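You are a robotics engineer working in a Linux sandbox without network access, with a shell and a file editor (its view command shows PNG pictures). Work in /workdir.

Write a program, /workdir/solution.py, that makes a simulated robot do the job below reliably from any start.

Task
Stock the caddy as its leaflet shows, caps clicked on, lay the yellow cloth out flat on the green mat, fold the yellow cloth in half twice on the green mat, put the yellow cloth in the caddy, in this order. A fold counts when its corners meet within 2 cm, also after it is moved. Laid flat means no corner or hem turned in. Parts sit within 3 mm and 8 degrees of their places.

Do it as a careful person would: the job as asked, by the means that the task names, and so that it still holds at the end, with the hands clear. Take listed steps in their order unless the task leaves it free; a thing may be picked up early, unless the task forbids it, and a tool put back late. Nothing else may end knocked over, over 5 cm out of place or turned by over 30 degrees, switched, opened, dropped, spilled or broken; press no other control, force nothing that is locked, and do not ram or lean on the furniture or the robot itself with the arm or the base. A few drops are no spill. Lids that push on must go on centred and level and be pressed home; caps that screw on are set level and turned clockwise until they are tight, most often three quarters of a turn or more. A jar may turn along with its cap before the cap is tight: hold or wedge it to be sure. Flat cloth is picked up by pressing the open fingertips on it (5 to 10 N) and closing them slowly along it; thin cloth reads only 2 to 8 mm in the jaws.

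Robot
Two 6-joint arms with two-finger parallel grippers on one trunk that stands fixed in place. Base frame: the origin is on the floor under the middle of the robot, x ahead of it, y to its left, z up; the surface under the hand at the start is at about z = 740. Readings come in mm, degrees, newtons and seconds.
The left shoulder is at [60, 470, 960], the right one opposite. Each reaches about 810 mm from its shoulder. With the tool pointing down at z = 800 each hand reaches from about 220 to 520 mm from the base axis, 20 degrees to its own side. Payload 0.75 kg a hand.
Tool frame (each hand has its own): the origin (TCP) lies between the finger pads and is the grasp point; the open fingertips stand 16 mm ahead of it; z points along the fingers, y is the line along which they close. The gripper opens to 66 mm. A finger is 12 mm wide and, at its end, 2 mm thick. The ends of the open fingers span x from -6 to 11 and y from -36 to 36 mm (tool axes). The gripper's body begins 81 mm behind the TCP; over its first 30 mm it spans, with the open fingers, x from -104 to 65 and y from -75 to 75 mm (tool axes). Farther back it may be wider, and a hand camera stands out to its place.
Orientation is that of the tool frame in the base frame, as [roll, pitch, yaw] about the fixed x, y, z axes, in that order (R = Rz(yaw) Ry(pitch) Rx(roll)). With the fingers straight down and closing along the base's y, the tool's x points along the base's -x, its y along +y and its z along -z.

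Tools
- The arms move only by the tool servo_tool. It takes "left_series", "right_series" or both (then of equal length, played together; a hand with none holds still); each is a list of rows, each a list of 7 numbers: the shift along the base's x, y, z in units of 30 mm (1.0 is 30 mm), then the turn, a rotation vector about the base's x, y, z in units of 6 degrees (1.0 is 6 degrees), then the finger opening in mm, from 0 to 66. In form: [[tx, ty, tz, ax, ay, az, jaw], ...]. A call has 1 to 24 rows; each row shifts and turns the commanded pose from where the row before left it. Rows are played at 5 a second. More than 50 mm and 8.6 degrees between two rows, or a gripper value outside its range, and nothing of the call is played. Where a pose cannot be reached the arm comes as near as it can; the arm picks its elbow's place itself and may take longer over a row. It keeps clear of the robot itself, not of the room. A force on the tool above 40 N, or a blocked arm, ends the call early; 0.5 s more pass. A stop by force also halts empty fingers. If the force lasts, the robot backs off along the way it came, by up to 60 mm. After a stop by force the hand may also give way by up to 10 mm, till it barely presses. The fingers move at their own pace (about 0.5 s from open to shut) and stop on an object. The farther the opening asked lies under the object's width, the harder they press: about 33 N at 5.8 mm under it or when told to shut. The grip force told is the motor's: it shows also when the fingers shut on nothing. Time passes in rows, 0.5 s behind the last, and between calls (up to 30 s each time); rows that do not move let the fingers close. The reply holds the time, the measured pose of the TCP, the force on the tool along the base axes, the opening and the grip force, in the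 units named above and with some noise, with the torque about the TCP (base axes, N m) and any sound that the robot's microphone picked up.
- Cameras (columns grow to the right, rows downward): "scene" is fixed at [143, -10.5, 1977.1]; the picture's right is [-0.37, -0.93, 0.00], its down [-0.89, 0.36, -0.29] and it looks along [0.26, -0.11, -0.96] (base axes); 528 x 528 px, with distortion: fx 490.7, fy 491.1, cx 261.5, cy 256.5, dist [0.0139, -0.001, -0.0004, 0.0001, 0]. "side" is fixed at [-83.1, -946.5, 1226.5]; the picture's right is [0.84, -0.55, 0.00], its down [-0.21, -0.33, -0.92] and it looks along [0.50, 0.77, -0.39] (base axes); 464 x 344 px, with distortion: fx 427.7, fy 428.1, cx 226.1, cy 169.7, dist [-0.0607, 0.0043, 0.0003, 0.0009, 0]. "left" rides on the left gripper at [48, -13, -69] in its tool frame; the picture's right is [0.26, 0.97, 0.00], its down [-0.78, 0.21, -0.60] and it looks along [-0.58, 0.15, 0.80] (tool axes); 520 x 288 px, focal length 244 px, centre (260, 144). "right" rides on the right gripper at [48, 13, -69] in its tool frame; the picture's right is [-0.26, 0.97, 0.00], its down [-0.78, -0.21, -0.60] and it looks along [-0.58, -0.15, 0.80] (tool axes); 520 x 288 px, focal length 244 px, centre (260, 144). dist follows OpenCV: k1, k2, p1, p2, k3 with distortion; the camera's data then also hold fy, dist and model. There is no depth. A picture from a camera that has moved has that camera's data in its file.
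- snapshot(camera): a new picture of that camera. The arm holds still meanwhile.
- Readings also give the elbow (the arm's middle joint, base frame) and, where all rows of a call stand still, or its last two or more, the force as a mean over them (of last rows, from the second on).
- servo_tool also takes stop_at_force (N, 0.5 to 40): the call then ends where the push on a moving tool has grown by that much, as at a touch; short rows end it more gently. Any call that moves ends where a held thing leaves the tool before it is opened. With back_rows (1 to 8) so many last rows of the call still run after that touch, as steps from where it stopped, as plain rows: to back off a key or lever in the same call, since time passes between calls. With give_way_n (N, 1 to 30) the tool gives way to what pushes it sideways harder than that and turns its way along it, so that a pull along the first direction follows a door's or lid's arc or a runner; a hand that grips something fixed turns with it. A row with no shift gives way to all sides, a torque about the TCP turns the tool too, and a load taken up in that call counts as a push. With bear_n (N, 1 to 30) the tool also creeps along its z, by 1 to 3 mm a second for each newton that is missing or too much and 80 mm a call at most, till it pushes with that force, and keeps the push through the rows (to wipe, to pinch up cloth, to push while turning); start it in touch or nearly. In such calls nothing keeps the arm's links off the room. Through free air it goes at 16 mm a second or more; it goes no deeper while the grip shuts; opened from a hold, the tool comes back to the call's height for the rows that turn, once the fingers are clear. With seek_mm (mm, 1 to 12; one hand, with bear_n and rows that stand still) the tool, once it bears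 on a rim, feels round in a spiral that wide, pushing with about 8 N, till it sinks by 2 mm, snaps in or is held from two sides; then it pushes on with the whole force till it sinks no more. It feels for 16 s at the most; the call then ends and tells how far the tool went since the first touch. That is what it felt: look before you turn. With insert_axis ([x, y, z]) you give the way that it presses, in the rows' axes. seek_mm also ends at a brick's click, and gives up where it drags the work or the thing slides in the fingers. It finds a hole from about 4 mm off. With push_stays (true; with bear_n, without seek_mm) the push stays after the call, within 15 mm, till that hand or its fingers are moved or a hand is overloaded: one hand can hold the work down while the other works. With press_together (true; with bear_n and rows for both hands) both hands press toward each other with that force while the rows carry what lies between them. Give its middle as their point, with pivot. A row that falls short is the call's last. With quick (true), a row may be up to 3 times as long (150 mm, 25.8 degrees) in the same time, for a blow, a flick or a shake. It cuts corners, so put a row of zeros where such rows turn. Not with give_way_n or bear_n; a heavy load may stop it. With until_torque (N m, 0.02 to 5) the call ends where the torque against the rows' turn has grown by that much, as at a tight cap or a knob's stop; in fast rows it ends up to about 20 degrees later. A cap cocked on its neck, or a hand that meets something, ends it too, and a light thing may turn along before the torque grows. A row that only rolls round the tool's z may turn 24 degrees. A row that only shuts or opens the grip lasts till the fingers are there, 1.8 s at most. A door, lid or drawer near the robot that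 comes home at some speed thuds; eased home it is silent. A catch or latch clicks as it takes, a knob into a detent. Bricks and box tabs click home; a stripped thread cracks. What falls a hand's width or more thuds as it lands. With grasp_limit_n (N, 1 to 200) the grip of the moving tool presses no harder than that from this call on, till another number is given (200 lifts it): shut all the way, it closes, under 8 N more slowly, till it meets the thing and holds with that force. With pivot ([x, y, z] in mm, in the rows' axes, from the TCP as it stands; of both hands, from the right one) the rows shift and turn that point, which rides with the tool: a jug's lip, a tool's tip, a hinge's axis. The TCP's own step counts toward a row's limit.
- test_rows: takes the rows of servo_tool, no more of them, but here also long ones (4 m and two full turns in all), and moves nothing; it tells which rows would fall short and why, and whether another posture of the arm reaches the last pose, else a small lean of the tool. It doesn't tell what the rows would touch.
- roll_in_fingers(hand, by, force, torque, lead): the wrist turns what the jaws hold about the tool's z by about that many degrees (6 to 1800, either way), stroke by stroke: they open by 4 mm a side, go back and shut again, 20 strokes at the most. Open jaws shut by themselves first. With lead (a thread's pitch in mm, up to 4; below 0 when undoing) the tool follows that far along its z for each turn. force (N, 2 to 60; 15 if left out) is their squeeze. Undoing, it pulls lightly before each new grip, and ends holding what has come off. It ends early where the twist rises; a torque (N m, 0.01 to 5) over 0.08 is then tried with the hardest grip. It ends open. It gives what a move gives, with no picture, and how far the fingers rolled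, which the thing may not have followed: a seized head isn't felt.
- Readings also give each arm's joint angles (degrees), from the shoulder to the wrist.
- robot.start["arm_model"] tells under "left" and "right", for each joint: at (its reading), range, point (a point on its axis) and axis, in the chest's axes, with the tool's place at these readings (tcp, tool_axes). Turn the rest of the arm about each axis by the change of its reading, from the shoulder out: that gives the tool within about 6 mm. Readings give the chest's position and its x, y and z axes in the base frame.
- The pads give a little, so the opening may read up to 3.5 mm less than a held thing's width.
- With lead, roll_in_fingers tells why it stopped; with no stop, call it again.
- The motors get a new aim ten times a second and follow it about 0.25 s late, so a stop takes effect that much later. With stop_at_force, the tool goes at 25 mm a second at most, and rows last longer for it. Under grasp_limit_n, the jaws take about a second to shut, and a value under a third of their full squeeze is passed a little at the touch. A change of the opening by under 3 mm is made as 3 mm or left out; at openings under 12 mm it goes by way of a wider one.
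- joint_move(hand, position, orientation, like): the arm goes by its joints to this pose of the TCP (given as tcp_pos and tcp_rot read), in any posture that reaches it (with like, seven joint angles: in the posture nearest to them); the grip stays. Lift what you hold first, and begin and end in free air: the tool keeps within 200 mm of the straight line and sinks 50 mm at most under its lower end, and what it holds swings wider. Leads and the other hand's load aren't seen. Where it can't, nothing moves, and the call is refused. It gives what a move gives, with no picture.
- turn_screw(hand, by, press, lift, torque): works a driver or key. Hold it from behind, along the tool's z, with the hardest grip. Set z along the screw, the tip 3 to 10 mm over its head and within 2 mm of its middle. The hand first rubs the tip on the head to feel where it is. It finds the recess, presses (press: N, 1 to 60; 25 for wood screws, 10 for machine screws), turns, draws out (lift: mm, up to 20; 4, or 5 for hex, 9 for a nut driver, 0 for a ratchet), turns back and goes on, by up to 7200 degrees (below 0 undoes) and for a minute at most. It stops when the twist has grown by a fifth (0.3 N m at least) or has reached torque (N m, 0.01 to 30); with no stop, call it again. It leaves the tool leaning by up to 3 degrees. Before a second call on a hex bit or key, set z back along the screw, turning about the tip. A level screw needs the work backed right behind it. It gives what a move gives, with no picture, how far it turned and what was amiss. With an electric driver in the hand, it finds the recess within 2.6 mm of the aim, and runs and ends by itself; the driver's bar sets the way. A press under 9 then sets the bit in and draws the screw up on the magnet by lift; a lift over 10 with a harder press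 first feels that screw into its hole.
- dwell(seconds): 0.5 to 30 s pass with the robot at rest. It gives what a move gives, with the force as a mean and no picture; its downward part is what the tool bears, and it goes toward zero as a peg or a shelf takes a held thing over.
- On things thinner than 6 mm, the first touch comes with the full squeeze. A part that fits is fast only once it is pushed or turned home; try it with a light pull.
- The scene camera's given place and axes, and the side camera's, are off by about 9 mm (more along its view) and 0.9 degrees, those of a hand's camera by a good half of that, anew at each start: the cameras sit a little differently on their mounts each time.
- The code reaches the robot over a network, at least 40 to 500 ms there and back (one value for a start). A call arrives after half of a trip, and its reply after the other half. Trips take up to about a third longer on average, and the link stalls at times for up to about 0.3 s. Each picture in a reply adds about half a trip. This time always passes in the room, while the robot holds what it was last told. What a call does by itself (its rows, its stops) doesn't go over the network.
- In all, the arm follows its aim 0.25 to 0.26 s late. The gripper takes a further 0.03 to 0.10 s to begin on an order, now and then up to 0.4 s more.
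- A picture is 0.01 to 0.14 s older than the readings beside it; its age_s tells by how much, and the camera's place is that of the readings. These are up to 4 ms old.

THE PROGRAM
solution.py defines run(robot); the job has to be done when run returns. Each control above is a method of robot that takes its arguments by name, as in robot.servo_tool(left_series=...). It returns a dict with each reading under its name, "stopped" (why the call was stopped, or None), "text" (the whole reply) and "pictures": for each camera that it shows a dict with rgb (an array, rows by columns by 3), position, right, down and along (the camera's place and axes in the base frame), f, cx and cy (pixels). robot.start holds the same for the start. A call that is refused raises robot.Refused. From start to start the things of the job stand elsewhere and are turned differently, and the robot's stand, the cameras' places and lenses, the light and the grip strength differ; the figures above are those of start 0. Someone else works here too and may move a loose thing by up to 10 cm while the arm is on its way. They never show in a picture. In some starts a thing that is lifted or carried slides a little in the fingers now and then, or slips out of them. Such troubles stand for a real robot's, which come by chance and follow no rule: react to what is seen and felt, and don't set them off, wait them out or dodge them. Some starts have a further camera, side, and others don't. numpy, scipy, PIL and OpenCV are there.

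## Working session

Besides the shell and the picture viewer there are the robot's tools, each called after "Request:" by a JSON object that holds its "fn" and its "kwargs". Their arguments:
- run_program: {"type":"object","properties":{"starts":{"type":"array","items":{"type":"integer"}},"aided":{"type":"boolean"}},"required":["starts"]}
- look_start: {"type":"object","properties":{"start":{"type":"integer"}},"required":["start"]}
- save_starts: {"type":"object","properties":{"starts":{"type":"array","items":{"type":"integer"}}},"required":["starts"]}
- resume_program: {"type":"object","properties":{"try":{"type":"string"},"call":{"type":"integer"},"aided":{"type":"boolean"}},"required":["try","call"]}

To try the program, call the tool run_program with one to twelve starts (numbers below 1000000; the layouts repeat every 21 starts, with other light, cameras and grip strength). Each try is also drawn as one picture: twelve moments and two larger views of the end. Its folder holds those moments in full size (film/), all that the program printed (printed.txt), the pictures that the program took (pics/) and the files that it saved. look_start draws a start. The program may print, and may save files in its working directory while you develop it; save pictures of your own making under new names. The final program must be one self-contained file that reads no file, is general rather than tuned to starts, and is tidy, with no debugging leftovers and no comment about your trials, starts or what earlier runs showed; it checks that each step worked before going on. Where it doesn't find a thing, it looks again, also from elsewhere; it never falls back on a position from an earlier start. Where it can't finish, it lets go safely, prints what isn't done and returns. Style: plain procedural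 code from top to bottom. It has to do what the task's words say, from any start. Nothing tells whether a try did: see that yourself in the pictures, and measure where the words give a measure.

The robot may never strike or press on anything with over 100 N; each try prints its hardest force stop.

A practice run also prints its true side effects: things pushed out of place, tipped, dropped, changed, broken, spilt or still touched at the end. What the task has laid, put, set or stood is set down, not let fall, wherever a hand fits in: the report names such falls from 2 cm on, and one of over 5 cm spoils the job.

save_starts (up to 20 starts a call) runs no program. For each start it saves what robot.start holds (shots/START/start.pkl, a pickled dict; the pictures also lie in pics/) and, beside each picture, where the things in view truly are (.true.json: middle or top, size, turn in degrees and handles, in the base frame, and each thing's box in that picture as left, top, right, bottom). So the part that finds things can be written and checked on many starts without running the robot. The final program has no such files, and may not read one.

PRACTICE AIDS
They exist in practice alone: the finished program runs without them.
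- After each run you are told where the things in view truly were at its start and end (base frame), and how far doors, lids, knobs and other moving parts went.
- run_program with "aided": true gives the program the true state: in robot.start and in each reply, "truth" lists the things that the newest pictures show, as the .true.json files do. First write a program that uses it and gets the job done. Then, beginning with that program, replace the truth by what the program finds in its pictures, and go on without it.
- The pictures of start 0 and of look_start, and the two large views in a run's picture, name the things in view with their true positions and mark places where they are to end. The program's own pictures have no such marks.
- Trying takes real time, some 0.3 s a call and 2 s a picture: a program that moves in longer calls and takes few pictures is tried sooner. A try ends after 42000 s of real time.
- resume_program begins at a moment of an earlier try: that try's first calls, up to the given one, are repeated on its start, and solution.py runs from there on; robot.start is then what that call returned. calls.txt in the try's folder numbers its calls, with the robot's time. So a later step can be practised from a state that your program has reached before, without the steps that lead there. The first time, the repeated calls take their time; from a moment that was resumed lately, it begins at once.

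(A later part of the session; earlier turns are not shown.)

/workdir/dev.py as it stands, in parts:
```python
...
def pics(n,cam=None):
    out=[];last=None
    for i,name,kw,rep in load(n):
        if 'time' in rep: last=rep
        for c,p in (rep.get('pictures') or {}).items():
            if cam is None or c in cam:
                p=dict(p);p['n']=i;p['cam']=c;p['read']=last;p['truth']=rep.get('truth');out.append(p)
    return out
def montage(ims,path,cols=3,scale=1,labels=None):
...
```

```bash
cd /workdir && cat src/fold.py src/main.py
```

```text
# ---------------------------------------------------------------- spreading the cloth

TOP_OPENING = 46.0


def top_grips(hand, depth, tip, margin):
    """Pinches near a tip with both fingers well on the cloth, which take its top layer: cost, azimuth and pose of each."""
    places, grips = tip + grid(*[np.arange(-99, 100, 3)] * 2, 0), []
    for azimuth in radial(hand, tip) + np.arange(-120, 121, 15):
        ends = [side * TOP_OPENING / 2 * towards(azimuth + 90) for side in (-1, 1)]
        costs = np.linalg.norm(places - tip, axis=1) + sum(4 * np.maximum(0, margin - depth(places + end)) for end in ends)
        for lean in range(0, 41, 10):
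            pose = tip_pose(places[costs.argmin()], azimuth, lean)
            grips.append((effort(hand, pose) + lean / 4 + (costs.min() - 45) / 3, azimuth, pose))
    return [grip for grip in grips if grip[0] < 100]


def tip_costs(outline, avoided):
    """The outline's tips: index, cost, and how nearly each lies at a place that is to be avoided (0 to 1)."""
    return [(i, cost + 25 * (outline[i, 0] < S["front"] + 6),
             max((ramp(np.linalg.norm((outline[i] - place)[:2]), 105, 75) for place in avoided), default=0))
            for i, cost in tips_of(outline)]


def likely_hems(outline, area, avoided):
    """Pairs of tips, the likeliest ends of a hem first: cost and both indices.

    On a cloth that is nearly open, a short side is a hem with a fold across it, and holding that would keep the fold."""
    tips, pairs, per_mm_short = tip_costs(outline, avoided), [], 0.15 + 0.65 * ramp(area, 0.62, 0.72)
    for a, cost_a, stale_a in tips:
        for b, cost_b, stale_b in tips:
            line = outline[b] - outline[a]
            length = np.linalg.norm(line)
            if 165 < length < SIDE + 18:
                off = np.cross(np.roll(outline, -a, 0)[:(b - a) % len(outline)] - outline[a], line)[:, 2] / length
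                unlike_hem = min(0.7 * off.max() - 0.15 * off.min(), 60) + per_mm_short * abs(SIDE - length)
                (least, corner), (most, _) = sorted([(cost_a, a), (cost_b, b)])
                halving = unit(outline[corner - 20] + outline[(corner + 20) % len(outline)] - 2 * outline[corner])
                diagonal = ramp(abs(halving @ line) / length, 0.88, 0.96) * ramp(least, 35, 20)
                pairs.append((unlike_hem + 1.4 * least + 0.6 * most + 40 * diagonal
                              + 60 * stale_a * stale_b + 14 * (stale_a + stale_b), a, b))
    return sorted(pairs)


def best_pair(chart, avoided, margin):
    """Poses for both hands at the likeliest ends of a hem that they can reach, or None."""
    outline, depth, known, lowest, best = outline_of(chart), depth_map(chart), {}, 260, None
    for cost, *ends in likely_hems(outline, area_of(chart), avoided)[:10]:
        for left, right in (ends, ends[::-1]):
            along = unit(outline[right] - outline[left])
            if cost < lowest and along[1] < 0.35:
                options = []
                for (hand, side), i in zip(LEFTWARD.items(), (left, right)):
                    if (hand, i) not in known:
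                        known[hand, i] = top_grips(hand, depth, outline[i], margin)
                    options.append([(grip_cost + abs(wrap(azimuth - heading(side * along))) / 6, pose)
                                    for grip_cost, azimuth, pose in known[hand, i]])
                choices = [(cost + 0.4 * (a[0] + b[0]), {"left": a[1], "right": b[1]}) for a in options[0] for b in options[1]]
                lowest, best = next((choice for choice in sorted(choices, key=lambda choice: choice[0])
                                     if choice[0] < lowest and keep_apart(choice[1])), (lowest, best))
    dbg("  hem", round(lowest), best is not None)
    return best


def best_tip(chart, avoided):
    """The pose for the one hand that best takes a tip of the cloth."""
    outline, depth = outline_of(chart), depth_map(chart)
    options = [(cost + 30 * stale + 0.7 * grip_cost + 60 * (hand == "right"), {hand: pose})
               for i, cost, stale in tip_costs(outline, avoided) for hand in HANDS
               for grip_cost, _, pose in top_grips(hand, depth, outline[i], 18)]
    if not options:
        raise Stuck("the cloth lies out of reach")
    return min(options, key=lambda option: option[0])[1]


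def take_tips(poses):
    """Pinches the cloth at these poses, once more with a hand that has missed it. True if all hold it."""
    if not touch_down(poses, 6):
        return False
    close_on_cloth(poses)
    for hand, pose in poses.items():
        if not holds(hand):
            let_go([hand], TOP_OPENING + 8, 5)
            pinch({hand: pose}, 8)
    return all(holds(hand) for hand in poses)


def trail_out(hand):
    """Lifts the cloth by the tip that one hand holds and trails it out on the mat beside the caddy."""
    tip, R = tip_of(hand), tool_pose(hand)[1]
    start = on_mat(112, max(165, -80 - S["caddy"][1]))
    if hand == "left":
        path = [place for place, _ in trail(start + 352 * towards(81), towards(81), 320)]
    else:
        path = [start + [60, 30, 220], start + [30, 90, 35]]
    poses = [carried(hand, place, tool_frame(radial(hand, place), 0)) for place in path]
    return go(hand, carried(hand, tip + 70 * UP, R), carried(hand, at(tip, TABLE + 220), R), *poses, step=32) and holds(hand)


def laying_way(direction, half):
    """The stations that lay the cloth out along a direction, within reach and clear of the stocked caddy, or None."""
    for travel in (145, 130, 115, 100):
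        for aside in int(max(281, 146 + half)) + np.arange(0, 40, 8):
            way = [line_poses(place, 0, half) for place, _ in trail(on_mat(195 + travel * direction[0], aside), direction, 250)]
            p, R = way[-1]["right"]
            if R[2, 2] < -0.68 and clearance(GRIPPER @ R.T + p) > 11:
                return way
    return None


def lay_out(middle):
    """Lifts the cloth with both hands and lays it out, the held edge first. Returns the way it went, or None."""
    line, yaw, half = held_line()
    away, shift, stations = (line - middle) @ towards(yaw) > 0, on_mat(175, 285) - line, []
    for share in np.linspace(0, 1, 6):
        frames = {hand: blend(tool_pose(hand), (line, LEVEL_HOLD[hand]), share)[1] for hand in HANDS}
        stations.append(line_poses(line + share * shift + (60 + 270 * share**0.5) * UP, yaw * (1 - share), half, frames))
    if not carry(stations):
        return None
    stretch()
    half = held_line()[2]
    direction = towards(0 if away and half < SIDE / 2 and laying_way(towards(0), half) else 180)
    way = laying_way(direction, half)
    return direction if way and carry(way, 26) and all(holds(hand) for hand in HANDS) else None


def smooth(corners, direction):
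    """Draws the cloth against a direction by the two corners on that side, which pulls out the hem opposite."""
    pair = sorted(sorted(corners, key=lambda corner: corner @ direction)[:2], key=lambda corner: -corner[1])
    across, strokes = unit(pair[0] - pair[1]), {}
    length = 55 if direction[0] < 0 else np.clip(corners[:, 0].min() - S["front"], 20, 55)
    for (hand, side), corner in zip(LEFTWARD.items(), pair):
        start = corner + 24 * direction - 22 * side * across
        strokes[hand] = start, start - length * direction + 10 * side * across
    slide(strokes)


def corner_tips(outline, corners):
    """The outline's points that stick out farthest towards the corners, and how far each falls short of the others."""
    tips = outline[np.argmax(outline @ (corners - corners.mean(0)).T, 0)]
    spans = np.linalg.norm(tips[:, None] - tips, axis=2).sum(1)
    return tips, np.maximum((np.median(spans) - spans) / 1.7, np.linalg.norm(corners - tips, axis=1))


def rub_corner(outline, corner, middle):
    """Rubs a blunt corner inwards, which rolls out what is tucked under it, and then outwards."""
    edge = outline[np.linalg.norm(outline - corner, axis=1).argmin()]
    inward = unit(edge - corner + 10 * unit(middle - corner))
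    out = np.clip(edge[0] - S["front"] - 15, -2, 10)
    stroke = [edge + by * inward for by in (8, 2 * np.linalg.norm(edge - corner) + 26, -out)]
    dbg("  rub", corner.round(), np.linalg.norm(edge - corner).round(), edge.round())
    slide({min(HANDS, key=lambda hand: stance(hand, stroke, radial(hand, edge))): stroke}, 4)


def lift_and_lay(views, middle, chart, avoided, one_handed):
    """Takes the cloth by a hem, or else by one tip, and lays it down more open.

    Returns the places to keep off next time, and the direction in which it was laid if both hands did so."""
    poses = not one_handed and best_pair(chart, avoided, 12 if area_of(chart) > 0.56 else 16) or best_tip(chart, avoided)
    dbg("  grips", [(h, (p + R @ FINGERTIP).round()[:2], round(heading(np.cross(R[:, 1], UP)))) for h, (p, R) in poses.items()])
    swing({hand: PARKED[hand] for hand in HANDS if hand not in poses})
    if not hover(poses, TOP_OPENING):
        return avoided + [pose[0] for pose in poses.values()], None
    if has_moved(views, middle, poses):
        return [], None
    if not take_tips(poses):
        missed = [pose[0] for hand, pose in poses.items() if not holds(hand)]
        let_go(poses)
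        return avoided + missed, None
    direction = lay_out(middle) if len(poses) == 2 else None
    if direction is None and not (len(poses) == 1 and trail_out(*poses)):
        dbg("fold: dropped", [reading(h, "gripper_width") for h in HANDS])
        set_down(poses)
        return [], None
    held = [tip_of(hand) for hand in poses]
    let_go(poses)
    return held, direction


def out_of_square(corners):
    return abs(np.linalg.norm(corners[0] - corners[2]) - np.linalg.norm(corners[1] - corners[3]))


def over_caddy(place):
    return (np.abs(to_caddy(place)[:2]) < CADDY_HIGH[:2] + 10).all()


def take_out_of_caddy(middle, attempt):
    """Pinches the cloth where it lies in the caddy, at another place with each attempt, and puts it back on the mat."""
    place = to_caddy(middle) + 60 * towards(90 + 137 * attempt)
    place = from_caddy(TRAY_MIDDLE + np.clip(place - TRAY_MIDDLE, -45, 45) * [1, 1, 0]) + 8 * UP
    poses = {"right": tip_pose(place, S["caddy"][2], 10)}
    swing({"left": PARKED["left"]})
    if hover(poses, OPEN) and pinch(poses, 10):
        go("right", shifted(tool_pose("right"), 230 * UP))
        trail_out("right")
    set_down(poses)


def spread_cloth():
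    """Lays the cloth out flat. Returns its corners, with the views that show them."""
    avoided, direction, strokes, rubs, misses, near_misses = S.pop("spine", []), None, 0, 0, 0, 0
    for attempt in range(60):
        views, middle = find_cloth()
        chart = cloth_chart(views, middle, FLAT)
        area, outline = area_of(chart), outline_of(chart)
        corners, flaw = rectangle_of(outline)
        tips, gaps = corner_tips(outline, corners)
        shortfall, leeway = SIDE - sides_of(corners).min(), np.interp(near_misses, (0, 4, 16, 30), (0, 1.5, 2, 12))
        report("see %d" % attempt); dbg("  area", round(area, 2), "flaw", round(flaw, 1), sides_of(corners).round(), sides_of(tips).min().round(), gaps.round())
        square = sides_of(tips).min() > SIDE - 11 - leeway and out_of_square(corners) < 20 + leeway
        if square and flaw < 7.5 + 1.4 * leeway and np.abs(middle - on_mat(185, 285)).max() < 75:
            return corners, views
        if LOG.t > S["until"]: break  # dev
        near_misses += area > 0.94
        if area > 0.9 and shortfall < 12 and gaps.max() > 8 and rubs < 4 and (strokes or direction is None):
            rub_corner(outline, corners[gaps.argmax()], middle)
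            rubs += 1
        elif direction is not None and shortfall < 80 and area > (0.7, 0.88, 0.88, 2)[strokes]:
            smooth(corners, direction * (-1)**strokes)
            strokes += 1
        elif over_caddy(middle):
            take_out_of_caddy(middle, attempt)
        else:
            misses = 0 if area > 0.58 else misses + 1
            chart = chart if area > 0.78 else cloth_chart(views, middle, HEAPED)
            heaped = area < 0.4 and not avoided
            avoided, direction = lift_and_lay(views, middle, chart, avoided, heaped or misses % 7 == 6)
            strokes = rubs = 0
    raise Stuck("the cloth could not be laid out flat")


# ---------------------------------------------------------------- folding the cloth and putting it away

END_OPENING, SCOOP_OPENING = 56.0, 36.0


def side_of(corners, azimuth):
    """The middle of the side that faces an azimuth, and the direction from there into the cloth."""
    middles = (corners + np.roll(corners, -1, 0)) / 2
    i = np.argmax(middles @ towards(azimuth))
    return middles[i], unit(middles[i - 2] - middles[i])


def into_caddy(view):
    """The view with the caddy's walls left out, and with its pale floor standing in for the mat."""
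    feet = from_caddy(np.array([[-1, -1, 0], [1, -1, 0], [1, 1, 0], [-1, 1, 0]]) * (CADDY_HIGH - 2))
    walls = [np.vstack([ends, ends + CADDY_HIGH[2] * UP]) for ends in np.stack([feet, np.roll(feet, 1, 0)], 1)]
    return dict(blanked(view, walls, 2), maps={"mat": colour_map(view, "pale")})


def overshoot(corners):
    """How far the second fold, if it has just been made, has carried the upper corners past the lower ones."""
    if "lower corner" not in S:
        return 0
    corner, along = S.pop("lower corner")
    return (corner - corners[np.linalg.norm(corners - corner, axis=1).argmin()]) @ along


def see_folded(folds):
    """Looks at the cloth. Returns its corners and the views if it lies folded so many times with its edges flush."""
    views, middle = find_cloth()
    height = 2 + 4 * folds
    if over_caddy(middle):
        views, height = [into_caddy(view) for view in views], height + TRAY_MIDDLE[2]
    corners, flaw = rectangle_of(outline_of(cloth_chart(views, middle, (height,))))
    sides = np.sort(sides_of(corners)) - SIDE / np.array([2, 2, folds, folds])
    if folds == 1:
        excess = flaw - 10.5, -8 - sides.min(), sides[1] - 9, sides[3] - 14
    else:
        excess = flaw - 14, -13 - sides.min(), sides.max() - 16, overshoot(corners) - 14.5
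    report("FOLD%d" % folds); dbg("  area", 0, "flaw", round(flaw, 1), sides_of(corners).round(), corners[:, :2].round().tolist(), np.round(excess))
    return (corners, views) if max(excess) < S["leeway"] else None


def ready(poses, opening, corners, views):
    """Brings these hands over their poses. True if they have got there and the cloth still lies where it was seen."""
    swing({hand: PARKED[hand] for hand in HANDS if hand not in poses})
    return hover(poses, opening) and not has_moved(views, corners.mean(0), poses)


def fold_first(corners, views):
    """Pinches the middles of both side hems, so that the halves hang together, and lays them down. True if laid."""
    poses = {}
    for hand, side in LEFTWARD.items():
        edge, inward = side_of(corners, 90 * side)
        place = edge + 14 * inward + 1.5 * towards(0)
        poses[hand] = tip_pose(place, heading(inward), stance(hand, [place], heading(inward))[1])
    if not ready(poses, PINCH_OPENING, corners, views):
        return False
    if not pinch(poses):
        let_go(HANDS)
        return False
    line, yaw, half = held_line()
    end = at([S["front"] + 48, max(0.4 * S["front"] + 16, S["caddy"][1] + 290)], TABLE)
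    way = [line_poses(place, 0, half + 1, {hand: turn([0, -tilt, 0]) @ LEVEL_HOLD[hand] for hand in HANDS})
           for place, tilt in trail(end, towards(180), 125, 20, 70)]
    level = {hand: turn(yaw * UP) @ LEVEL_HOLD[hand] for hand in HANDS}
    laid = (carry([line_poses(line + height * UP, yaw, half + 1, level) for height in (80, 165)] + way[:1], 24)
            and carry(way[1:], 20) and all(holds(hand) for hand in HANDS))
    shots()
    if laid:
        S["spine"] = [tip_of(hand) for hand in HANDS]
        let_go(HANDS)
    else:
        set_down(HANDS)
    return laid


def end_grip(end, along):
    """For the left hand's pinch across the middle of the strip's end: its cost, its lean and its pose.

    The inner finger stands on the cloth, and a slight tilt brings the outer one down on the mat."""
    across = np.cross(along, UP)
    place = end + 18 * along + 6 * across
    cost, lean = min((lean + effort("left", tip_pose(place, heading(across), lean)), lean) for lean in range(0, 36, 5))
    p, R = tip_pose(place + 2 * UP, heading(across), lean)
    return cost, lean, pose_with(FINGERTIP, p + R @ FINGERTIP, turn(4.5 * across) @ R)


def take_end(pose, along):
    """Pins both layers with the inner finger and sweeps their hems up against it with the outer one. True if they are held."""
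    if touch_down({"left": pose}, 2):
        shift_with_fingers("left", 20 * along - UP, np.arange(SHUT, END_OPENING - 3, 4)[::-1], grasp_limit_n=200)
        still(["left"], [SHUT] * 2)
        dbg("pinch", [("left", tip_of("left"), reading("left", "gripper_width"))])
    if not holds("left"):
        let_go(["left"])
    return holds("left")


def fold_second(corners, views):
    """Takes the strip's right end by both hems and turns it over onto the left end. True if turned."""
    (end, along), far = side_of(corners, -90), side_of(corners, 90)[0]
    across = np.cross(along, UP)
    cost, lean, pose = end_grip(end, along)
    if cost > 150 or not ready({"left": pose}, END_OPENING, corners, views) or not take_end(pose, along):
        return False
    start = at(tip_of("left"), TABLE)
    goal = far - 26 * along + ((start - end) @ across + 4) * across
    report("pinched"); dbg("  lean", lean, "tip", (start - end).round(1), "end", end.round(), "far", far.round())
    # Too much lean would bring the tilted hand in line with the forearm, where the wrist cannot follow.
    arc = [carried("left", start + share * (goal - start) + height * UP,
                   turn(-tilt * across) @ turn(max(0, lean - 8) * min(1, 3 * share) * along) @ pose[1])
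           for share, height, tilt in ((0.08, 40, 10), (0.28, 72, 25), (0.5, 80, 40), (0.72, 66, 50), (0.9, 38, 50), (1, 20, 50))]
    bared = np.array([end + a * along + b * across for a in range(10, 46, 5) for b in range(-55, 56, 10)])
    both = go("left", *arc[:3], step=18) and holds("left") and shows_cloth(bared) < 0.15
    report("mid"); dbg("  left behind", shows_cloth(bared))
    if not (both and go("left", *arc[3:], step=18) and go("left", arc[-1]) and holds("left")):
        dbg("fold: back")
        go("left", *arc[2::-1], shifted(pose, 14 * UP), step=18)
        let_go(["left"])
        return False
    shots(); report("over"); dbg("  tip", tip_of("left"), tip_of("left") - goal)
    shift_with_fingers("left", -20 * tool_pose("left")[1][:, 1], (11, 21, 31, 41))
    go("left", shifted(tool_pose("left"), 55 * along), step=12)
    lift_off(["left"])
    shots(); report("open")
    S["lower corner"], S["spine"] = (max(corners, key=lambda corner: corner @ (across - along)), along), []
    return True


def tilted(azimuth, tilt):
    """Fingers one above the other, tilted from straight down towards an azimuth, with the motor to the right of it."""
    return turn(tilt * towards(azimuth - 90)) @ tool_frame(azimuth - 90, 0)


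def scoop(corners, views):
    """Slips the right hand's lower finger just under the folded edge and takes all four layers. True if it holds them."""
    edge, inward = side_of(corners, -90)
    lower = FINGERTIP + [0, -SCOOP_OPENING / 2, 0]
    S["askew"] = min(range(0, -33, -8), key=lambda by: -by / 3 + effort(
        "right", pose_with(lower, edge + 12 * inward, tilted(heading(inward) + by, 50))))
    R = tilted(heading(inward) + S["askew"], 50)
    poses = {"right": pose_with(lower, edge - 10 * inward, R)}
    p = poses["right"][0]
    dbg("  scoop", S["askew"], strain("right", shifted(poses["right"], 20 * inward)), wrist_span("right", poses["right"]), clearance(GRIPPER @ R.T + p))
    if clearance(GRIPPER @ R.T + p) < 4 or not ready(poses, SCOOP_OPENING, corners, views):
        return False
    if touch_down(poses, 3):
        for _ in range(2):
            p, R = tool_pose("right")
            go("right", (p + (edge + 9 * inward - p - R @ lower) * [1, 1, 0], R), step=8, push=-0.5 * UP)
        dbg("  scooped", tool_pose("right")[0] + tool_pose("right")[1] @ lower - edge)
        if close_on_cloth(poses):
            return True
    let_go(poses)
    return False


def draw_into_caddy(views):
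    """Trails the held pad over the caddy's wall and lays it on the floor inside. True if it was held to the end."""
    caddy, score = search_caddy(views[0], S["caddy"], 120)
    dbg("  caddy", caddy - S["caddy"], round(score, 2))
    if score > 0.7 and np.linalg.norm((caddy - S["caddy"])[:2]) > 14:
        S["caddy"] = caddy
    tip, azimuth = tip_of("right"), S["caddy"][2] + 90
    stations = [(tip - 25 * towards(azimuth) + 20 * UP, 50)] + [
        (from_caddy(np.array([TRAY_MIDDLE[0], y, height])), tilt)
        for y, height, tilt in ((min(to_caddy(tip)[1] - 110, 150), 72, 48), (10, 72, 42), (-25, 58, 36), (-52, 38, 30), (-64, 24, 30))]
    way = [carried("right", place, turn(-10 * towards(azimuth) * (i > 1)) @ tilted(azimuth + S["askew"], tilt))
           for i, (place, tilt) in enumerate(stations)]
    done = go("right", *way[:2], step=20)
    shots(); report("hang")
    done = done and go("right", *way[2:], step=16) and holds("right")
    shots(); report("laid"); dbg("  tip", to_caddy(tip_of("right")))
    if done:
        let_go(["right"], 24)
    else:
        set_down(["right"])
    return done


def lies_in_caddy(corners):
    return (np.abs(to_caddy(corners) - TRAY_MIDDLE)[:, :2] < TRAY_HALF + 5).all()


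def put_in_caddy(corners, views):
    return lies_in_caddy(corners) or scoop(corners, views) and draw_into_caddy(views)


def again_until(step, seen, look_again):
    """Tries a step on the cloth as it was seen, and while it fails, on the cloth as it is seen anew. True if it worked."""
    for _ in range(3):
        if not seen or step(*seen):
            return bool(seen)
        seen = look_again()
    return False


def stow_cloth():
    """Lays the cloth flat, folds it twice and puts it in the caddy; begins anew if a fold turns out askew."""
    for leeway in (0, 1, 2, 4, 8, 16):
        S["leeway"] = leeway
        if (again_until(fold_first, spread_cloth(), spread_cloth)
                and again_until(fold_second, see_folded(1), lambda: see_folded(1))
                and again_until(put_in_caddy, see_folded(2), lambda: see_folded(2))):
            seen = see_folded(2)
            if seen and lies_in_caddy(seen[0]):
                return
        dbg("fold: AGAIN")
    raise Stuck("the cloth could not be folded neatly and put in the caddy")

# ---------------------------------------------------------------- the job

def prepare():
    """Finds the caddy, calibrates both arms and the scene camera on it, and finds the parts."""
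    for unsure, needed in ((135, 3), (210, 3), (330, 2)):
        swing(PARKED, OPEN)
        first_sight(look("scene"), (520.0, -150.0, 0.0), 330)
        views = []
        for hand in ("right", "left"):
            seen, fitting = calibrate(hand, unsure * (hand == "right"))
            if fitting < needed:
                break
            views += seen + survey(hand)
            swing({hand: PARKED[hand]})
        else:
            S["leaflet"] = S["caddy"][0] + 158
            learn_scene()
            return note_parts(views)
    raise Stuck("the caddy was not found")


def run(robot):
    begin(robot)
    try:
        prepare()
        for name in PROFILES:
            stock(name)
        rise("right", 930)
        stow_cloth()
        print("The caddy is stocked, and the cloth lies folded in it.")
    except Stuck as problem:
        left_over = [name for name in PROFILES if name not in S["seated"]] + ["cloth"]
        print(f"Not finished: {problem}. Still to be put in the caddy: {', '.join(left_over)}.")
    try:
        for hand in HANDS:
            rise(hand, 930)
        swing(PARKED, OPEN)
    except Stuck as problem:
        print(f"The hands could not be drawn back: {problem}.")
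```

```bash
cd /workdir && ls runs 2>/dev/null | tail -3; ls -d */ | head -30; cat exp/f13.py; cat t71.py; cat offl.py; ls tries/056* 2>/dev/null | head
```

```text
054_start83
055_start83
056_start83
exp/
pics/
runs/
shots/
src/
src_050/
src_053/
start0/
v/
def rep(tag): look('scene'); report(tag)
def fold1(corners,views,ways,watch=False):
    poses = {}
    for hand, side in LEFTWARD.items():
        edge, inward = side_of(corners, 90 * side)
        place = edge + 14 * inward
        poses[hand] = tip_pose(place, heading(inward), stance(hand, [place], heading(inward))[1])
    ready(poses, PINCH_OPENING, corners, views); pinch(poses)
    line, yaw, half = held_line()
    end = at([S["front"] + 48, max(0.4 * S["front"] + 16, S["caddy"][1] + 290)], TABLE)
    way = [line_poses(place, 0, half + 1, {hand: turn([0, -tilt, 0]) @ LEVEL_HOLD[hand] for hand in HANDS}) for place, tilt in ways(end)]
    level = {hand: turn(yaw * UP) @ LEVEL_HOLD[hand] for hand in HANDS}
    carry([line_poses(line + height * UP, yaw, half + 1, level) for height in (80, 165)], 24)
    if watch: look('left'); look('right'); rep('hang')
    if watch:
        for w in way:
            carry([w],20); look('left'); rep('st'); dbg('  line',held_line())
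    else: carry(way[:1],24); carry(way[1:],20)
    let_go(HANDS); swing(PARKED,OPEN); rep('laid')
def cornerat(c,az): return max(c,key=lambda k:k@towards(az))
def run(robot):
    restore(robot); S['leeway']=99
    views, middle = find_cloth(); corners,flaw=rectangle_of(outline_of(cloth_chart(views, middle, FLAT))); report('flat')
    c=cornerat(corners,135); peer_at(c,[0,0,-1]); report('TOP')
    fold1(corners,views,lambda end: trail(end, towards(180), 125, 20, 70),True)
    seen=see_folded(1); c=cornerat(seen[0],45); u=-towards(45)
    peer_at(c-15*towards(45),[-1,-1,-0.8]); report('LOW1L')
    for a,b,e in ((42,58,40),(30,62,30)):
        swing(PARKED,OPEN); slide({'left':[c+a*u,c+b*u]},4); peer_at(c-15*towards(45),[-1,-1,-0.8]); report('IN')
        swing(PARKED,OPEN); slide({'left':[c+b*u,c+e*u]},4); peer_at(c-15*towards(45),[-1,-1,-0.8]); report('OUT')
# close views of run 054: t71.py TAG starts
from offl import *
import sys,re
tags=sys.argv[1].split(',');ims=[];lab=[]
for st in sys.argv[2:]:
    run=f'runs/054_start{st}';txt=open(run+'/dbg.txt').read()
    V,K=views_of(run,['left','right'])
    for tag in tags:
      for m in list(re.finditer(r'\[(\d+) \d+s\] '+tag+' ',txt))[:1]:
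        n=int(m[1]);v=[v for v in V if v['n']<=n][-1]
        c=[t for t in v['truth'] or [] if t['name']=='yellow cloth'][0]
        q=from_caddy(np.array(c['own_corners'])-at(K['c0'],TABLE),K.get('caddy0'))
        im=v['rgb'].copy();im=cv2.resize(im,None,fx=2,fy=2,interpolation=cv2.INTER_CUBIC)
        for k,p in enumerate(q):
            u=project(v,p)*2+0.5
            dots(im,u,[(255,0,0),(0,0,255),(255,0,255),(0,255,255)][k],2)
        ims.append(im[130:450,300:740].copy());lab.append(f'{st} {tag}')
montage(ims,'v/a.jpg',cols=4,labels=lab)
# offline helpers: load the source modules without a robot
from dev import *
import os
def dbg(*a):
    if not QUIET: print(*a)
QUIET=True
for m in ('kin','cam','motion','calib','survey','parts','stock','cloth','fold','main'):
    if os.path.exists(f'/workdir/src/{m}.py'): exec(open(f'/workdir/src/{m}.py').read())
class FakeRobot:
    Refused=RuntimeError
    def __init__(s,start): s.start=start
    def snapshot(s,camera): return {'pictures':{camera:s.pic}}
def view_of(p):
    S['reading']=p['read'];S['robot'].pic=p
    v=look(p['cam']);v['n']=p['n'];v['truth']=p.get('truth');return v
def fresh(run):
    L=load(run);begin(FakeRobot(L[0][3]));return L
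def dots(im,px,c=(255,0,255),r=1):
    for u in np.reshape(px,(-1,2)):
        if abs(u).max()<2000: cv2.circle(im,(int(u[0]*16),int(u[1]*16)),int(r*16),c,-1,cv2.LINE_AA,4)
    return im
def views_of(run,cams=None,a=0,b=1e9):
    L=fresh(run);st=[]
    with open(run+'/state.pkl','rb') as f:
        while True:
            try: st.append(pickle.load(f))
            except EOFError: break
    rb=S['robot'];S.update(st[-1][1][0]);S['robot']=rb
    return [view_of(p) for p in pics(run,cams) if a<=p['n']<=b and p['read'] is not None],st[-1][1][1]
```

```bash
cd /workdir && cat > t77.py <<'E'
from offl import *
run='runs/056_start83'
P=pics(run,['left','right'])
print([(p['n'],p['cam']) for p in P])
ims=[];lab=[]
for p in P:
    if p['n'] in (9,10,11,12) or 54<=p['n']<=56 or p['n']>60:
        ims.append(cv2.resize(p['rgb'],None,fx=2,fy=2,interpolation=cv2.INTER_CUBIC)[130:450,300:740].copy());lab.append(str(p['n']))
montage(ims,'v/a.jpg',cols=4,labels=lab)
E
python3 t77.py
```

```text
[(0, 'right'), (4, 'left'), (5, 'right'), (9, 'left'), (12, 'left'), (13, 'right'), (21, 'left'), (22, 'right'), (25, 'left'), (28, 'left'), (31, 'left'), (34, 'left'), (37, 'left'), (40, 'left'), (50, 'left'), (51, 'right'), (55, 'left'), (68, 'left'), (81, 'left'), (94, 'left'), (107, 'left')]
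```

View /workdir/v/a.jpg

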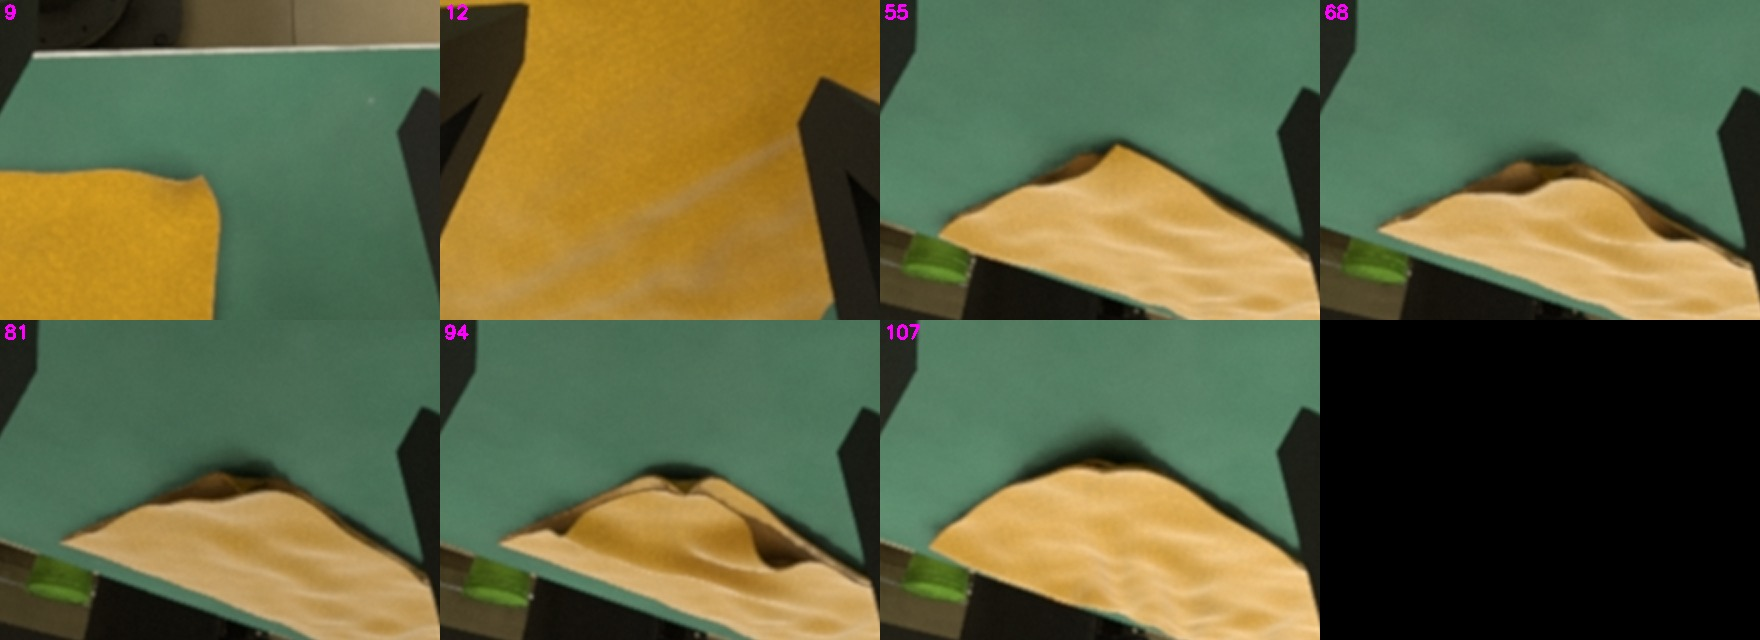

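```bash
cd /workdir; cat t68.py; python3 t68.py 2>&1 | tail -70
```

```text
import sys,re,glob,ast,numpy as np
for r in sys.argv[1:]:
  for d in sorted(glob.glob(f'runs/{r}_start*')):
    L=open(d+'/dbg.txt').read().split('\n');order=None;ev=[];w=[];sc='';f1=None;tipo=''
    for i,l in enumerate(L):
        m=re.match(r'\[(\d+) \d+s\] (see \d+|FOLD\d|END|hang|open|over|pinched) (\[\[.*?\]\]) ([\d.]+) ([\d.]+)',l)
        if ' pinch ' in l and f1 is not None: w.append(re.findall(r'\), ([\d.]+)\)',l)[0])
        if 'scooped' in l: sc=' '.join(l.split('scooped')[1].split())
        if '  lean ' in l: tipo=' '.join(l.split('lean')[1].split('end')[0].split())
        if not m: continue
        c=np.array(ast.literal_eval(m[3]),float)
        if m[2].startswith('see'):
            mid=c.mean(0);order=[int(np.argmax((c-mid)@v)) for v in ([-1,1,0],[1,1,0],[1,-1,0],[-1,-1,0])];ev=[];w=[];f1=None
        elif m[2]=='FOLD1': f1=c[order]
        elif m[2]=='FOLD2':
            c=c[order];ev.append(' '.join('%d,%d'%tuple((c[k]-c[0])[:2]) for k in (1,2,3))+' t%d'%(float(m[5])-740))
    if f1 is not None: print(f'{d[5:]:12}',order,'F1 L %d,%d R %d,%d'%(*(f1[1]-f1[0])[:2],*(f1[3]-f1[2])[:2]),'|',tipo,w,sc,'|',' -> '.join(ev))
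```

```bash
cd /workdir && cat t73.py; python3 t73.py 2>&1 | tail -50; cat exp/g1.py exp/g2.py exp/h2.py b.sh
```

```text
# true corner insets in the accepted flat state vs fold-1 errors
import sys,re,glob,ast,numpy as np,pickle
from dev import load
for r in sys.argv[1:]:
  for d in sorted(glob.glob(f'runs/{r}_start*')):
    L=open(d+'/dbg.txt').read().split('\n');last=None;hist=[]
    for i,l in enumerate(L):
        m=re.match(r'\[(\d+) \d+s\] (see \d+|FOLD1) (\[\[.*?\]\]) ([\d.]+) ([\d.]+)',l)
        if not m: continue
        c=np.array(ast.literal_eval(m[3]),float)
        if m[2].startswith('see'):
            last=(c,m[4],m[5],L[i+1]);
            if float(m[4])>0.9: hist.append(int(np.linalg.norm((c[1]-c[3])[:2])-np.linalg.norm((c[0]-c[2])[:2])))
        elif last:
            f,op,top,nxt=last;mid=f.mean(0);order=[int(np.argmax((f-mid)@v)) for v in ([-1,1,0],[1,1,0],[1,-1,0],[-1,-1,0])]
            f=f[order];c=c[order];s=[int(np.linalg.norm((f[k]-f[(k+1)%4])[:2])) for k in range(4)]
            print(f'{d[5:]:12}','ear NL' if order[0]%2 else 'ear FL','z',(f[:,2]-740).astype(int),'sides',s,'diag NL-FR %d FL-NR %d'%(np.linalg.norm((f[0]-f[2])[:2]),np.linalg.norm((f[1]-f[3])[:2])),'top',int(float(top)-740),'| F1 L %d,%d R %d,%d'%(*(c[1]-c[0])[:2],*(c[3]-c[2])[:2]),(c[:,2]-740).astype(int),' '.join(nxt.split()[5:]),hist[-6:]);last=None;hist=[]
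NAMES=dict(bottle='blue spray bottle',tube='swab tube',brush='yellow dusting brush',puffer='red air puffer',cap='orange spray cap',lid='green swab lid')
KNOWN={}
def remember():
    for t in LOG.truth or []: KNOWN[t['name']]=t
def true_off(name):
    t,c=true(NAMES[name]),true('white cleaning')
    if t and c: return (np.array(t['centre'])-c['centre'])[:2]-HOLES[CLOSES.get(name,name)],t['centre'][2]-height_of(name)/2-740-SEAT_HEIGHT[name],t.get('tilt')
def W(p):
    return from_caddy(np.array(p,float)-at(KNOWN['c0'],TABLE),KNOWN['caddy0'])
def report(tag):
    remember(); c=KNOWN.get('yellow cloth')
    if c and 'c0' in KNOWN: dbg(tag,W(c['own_corners']).round().astype(int).tolist(),c['lies_open'],c['top_z'],[reading(h,'gripper_width') for h in HANDS])
    else: dbg(tag,[[0,0,740]],0,740)
def shots():
    look('scene')
    try: look('side')
    except Stuck: pass
def setup(robot):
    begin(robot); remember(); prepare(); remember()
    if 'white cleaning caddy' in KNOWN: KNOWN['c0']=KNOWN['white cleaning caddy']['centre'][:2]; KNOWN['caddy0']=S['caddy'].copy()
def run(robot):
    setup(robot)
    k=int(robot.start['left_tcp_pos'][0]*10)%2
    S.update(until=1900); S['top press']=k; print('top press',k)
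    for name in PROFILES:
        try: stock(name)
        except Stuck as e: print(e)
        dbg("DONE", name, true_off(name))
    rise("right", 930); print('stocked',S['seated'])
    try: stow_cloth(); print('stowed')
    except Stuck as e: print(e)
    swing(PARKED,OPEN); shots(); report('END')
def clear_parts():
    for n,full in NAMES.items():
        if full in KNOWN and KNOWN[full]['centre'][1]>KNOWN['c0'][1]+60:
            f=at(W(KNOWN[full]['centre']),TABLE); az=radial('right',f)
            lean=next(l for l in range(0,50,5) if strain('right',shifted(grip_pose(n,f,az,l),110*UP))<100)
            g=grip_pose(n,f,az,lean); rise('right',900); swing({'right':(at(g[0],900),g[1])},OPEN); descend('right',g,(30,0)); still(['right'],[0]); rise('right',930)
            swing({'right':(np.array([480,S['caddy'][1]-230,900.]),tool_frame(0,0))}); still(['right'],[OPEN])
    rise('right',930); swing(PARKED,OPEN)
def cornerat(c,az): return max(c,key=lambda k:k@towards(az))
def closeups(seen,low=True):
    c=cornerat(seen[0],45)
    if low: peer_at(c-20*towards(45),[-1,-1,-0.8]); report('LOW')
    peer_at(c-25*towards(45),[-0.8,-1,-1.8]); report('TOP')
def run(robot):
    setup(robot); clear_parts(); S['seated'] = list(PROFILES); S['feet']={}
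    S.update(until=620, leeway=12)
    try:
        while True:
            if not again_until(fold_first, spread_cloth(), spread_cloth): continue
            seen=see_folded(1)
            if not seen: continue
            peer_at(cornerat(seen[0],45)-15*towards(45),[-1,-1,-0.8]); report('LOW1L')
            peer_at(cornerat(seen[0],-45)-15*towards(-45),[-0.7,1,-0.7]); report('LOW1R')
            if again_until(fold_second, seen, lambda: see_folded(1)): break
        S['leeway']=99; seen=see_folded(2); closeups(seen)
        again_until(put_in_caddy, seen, lambda: see_folded(2))
        seen=see_folded(2); closeups(seen,False)
        c=cornerat(seen[0],45)
        for k in range(2):
            a=c+np.array([-35,-55,8.]); stroke=[a,a+np.array([3,15,0.])]
            swing(PARKED,OPEN); slide({'right':stroke},4); swing(PARKED,OPEN); shots(); report('STROKE')
        closeups(seen,False)
    except Stuck as e: print(e)
    swing(PARKED, OPEN); shots(); report('END')
#!/bin/sh
# b.sh exp/x.py : library + experiment -> solution.py
cd /workdir; L=""; for m in kin cam motion calib survey parts stock cloth fold main; do [ -f src/$m.py ] && L="$L src/$m.py"; done
python3 build.py $L "$@"
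python3 lint.py
```

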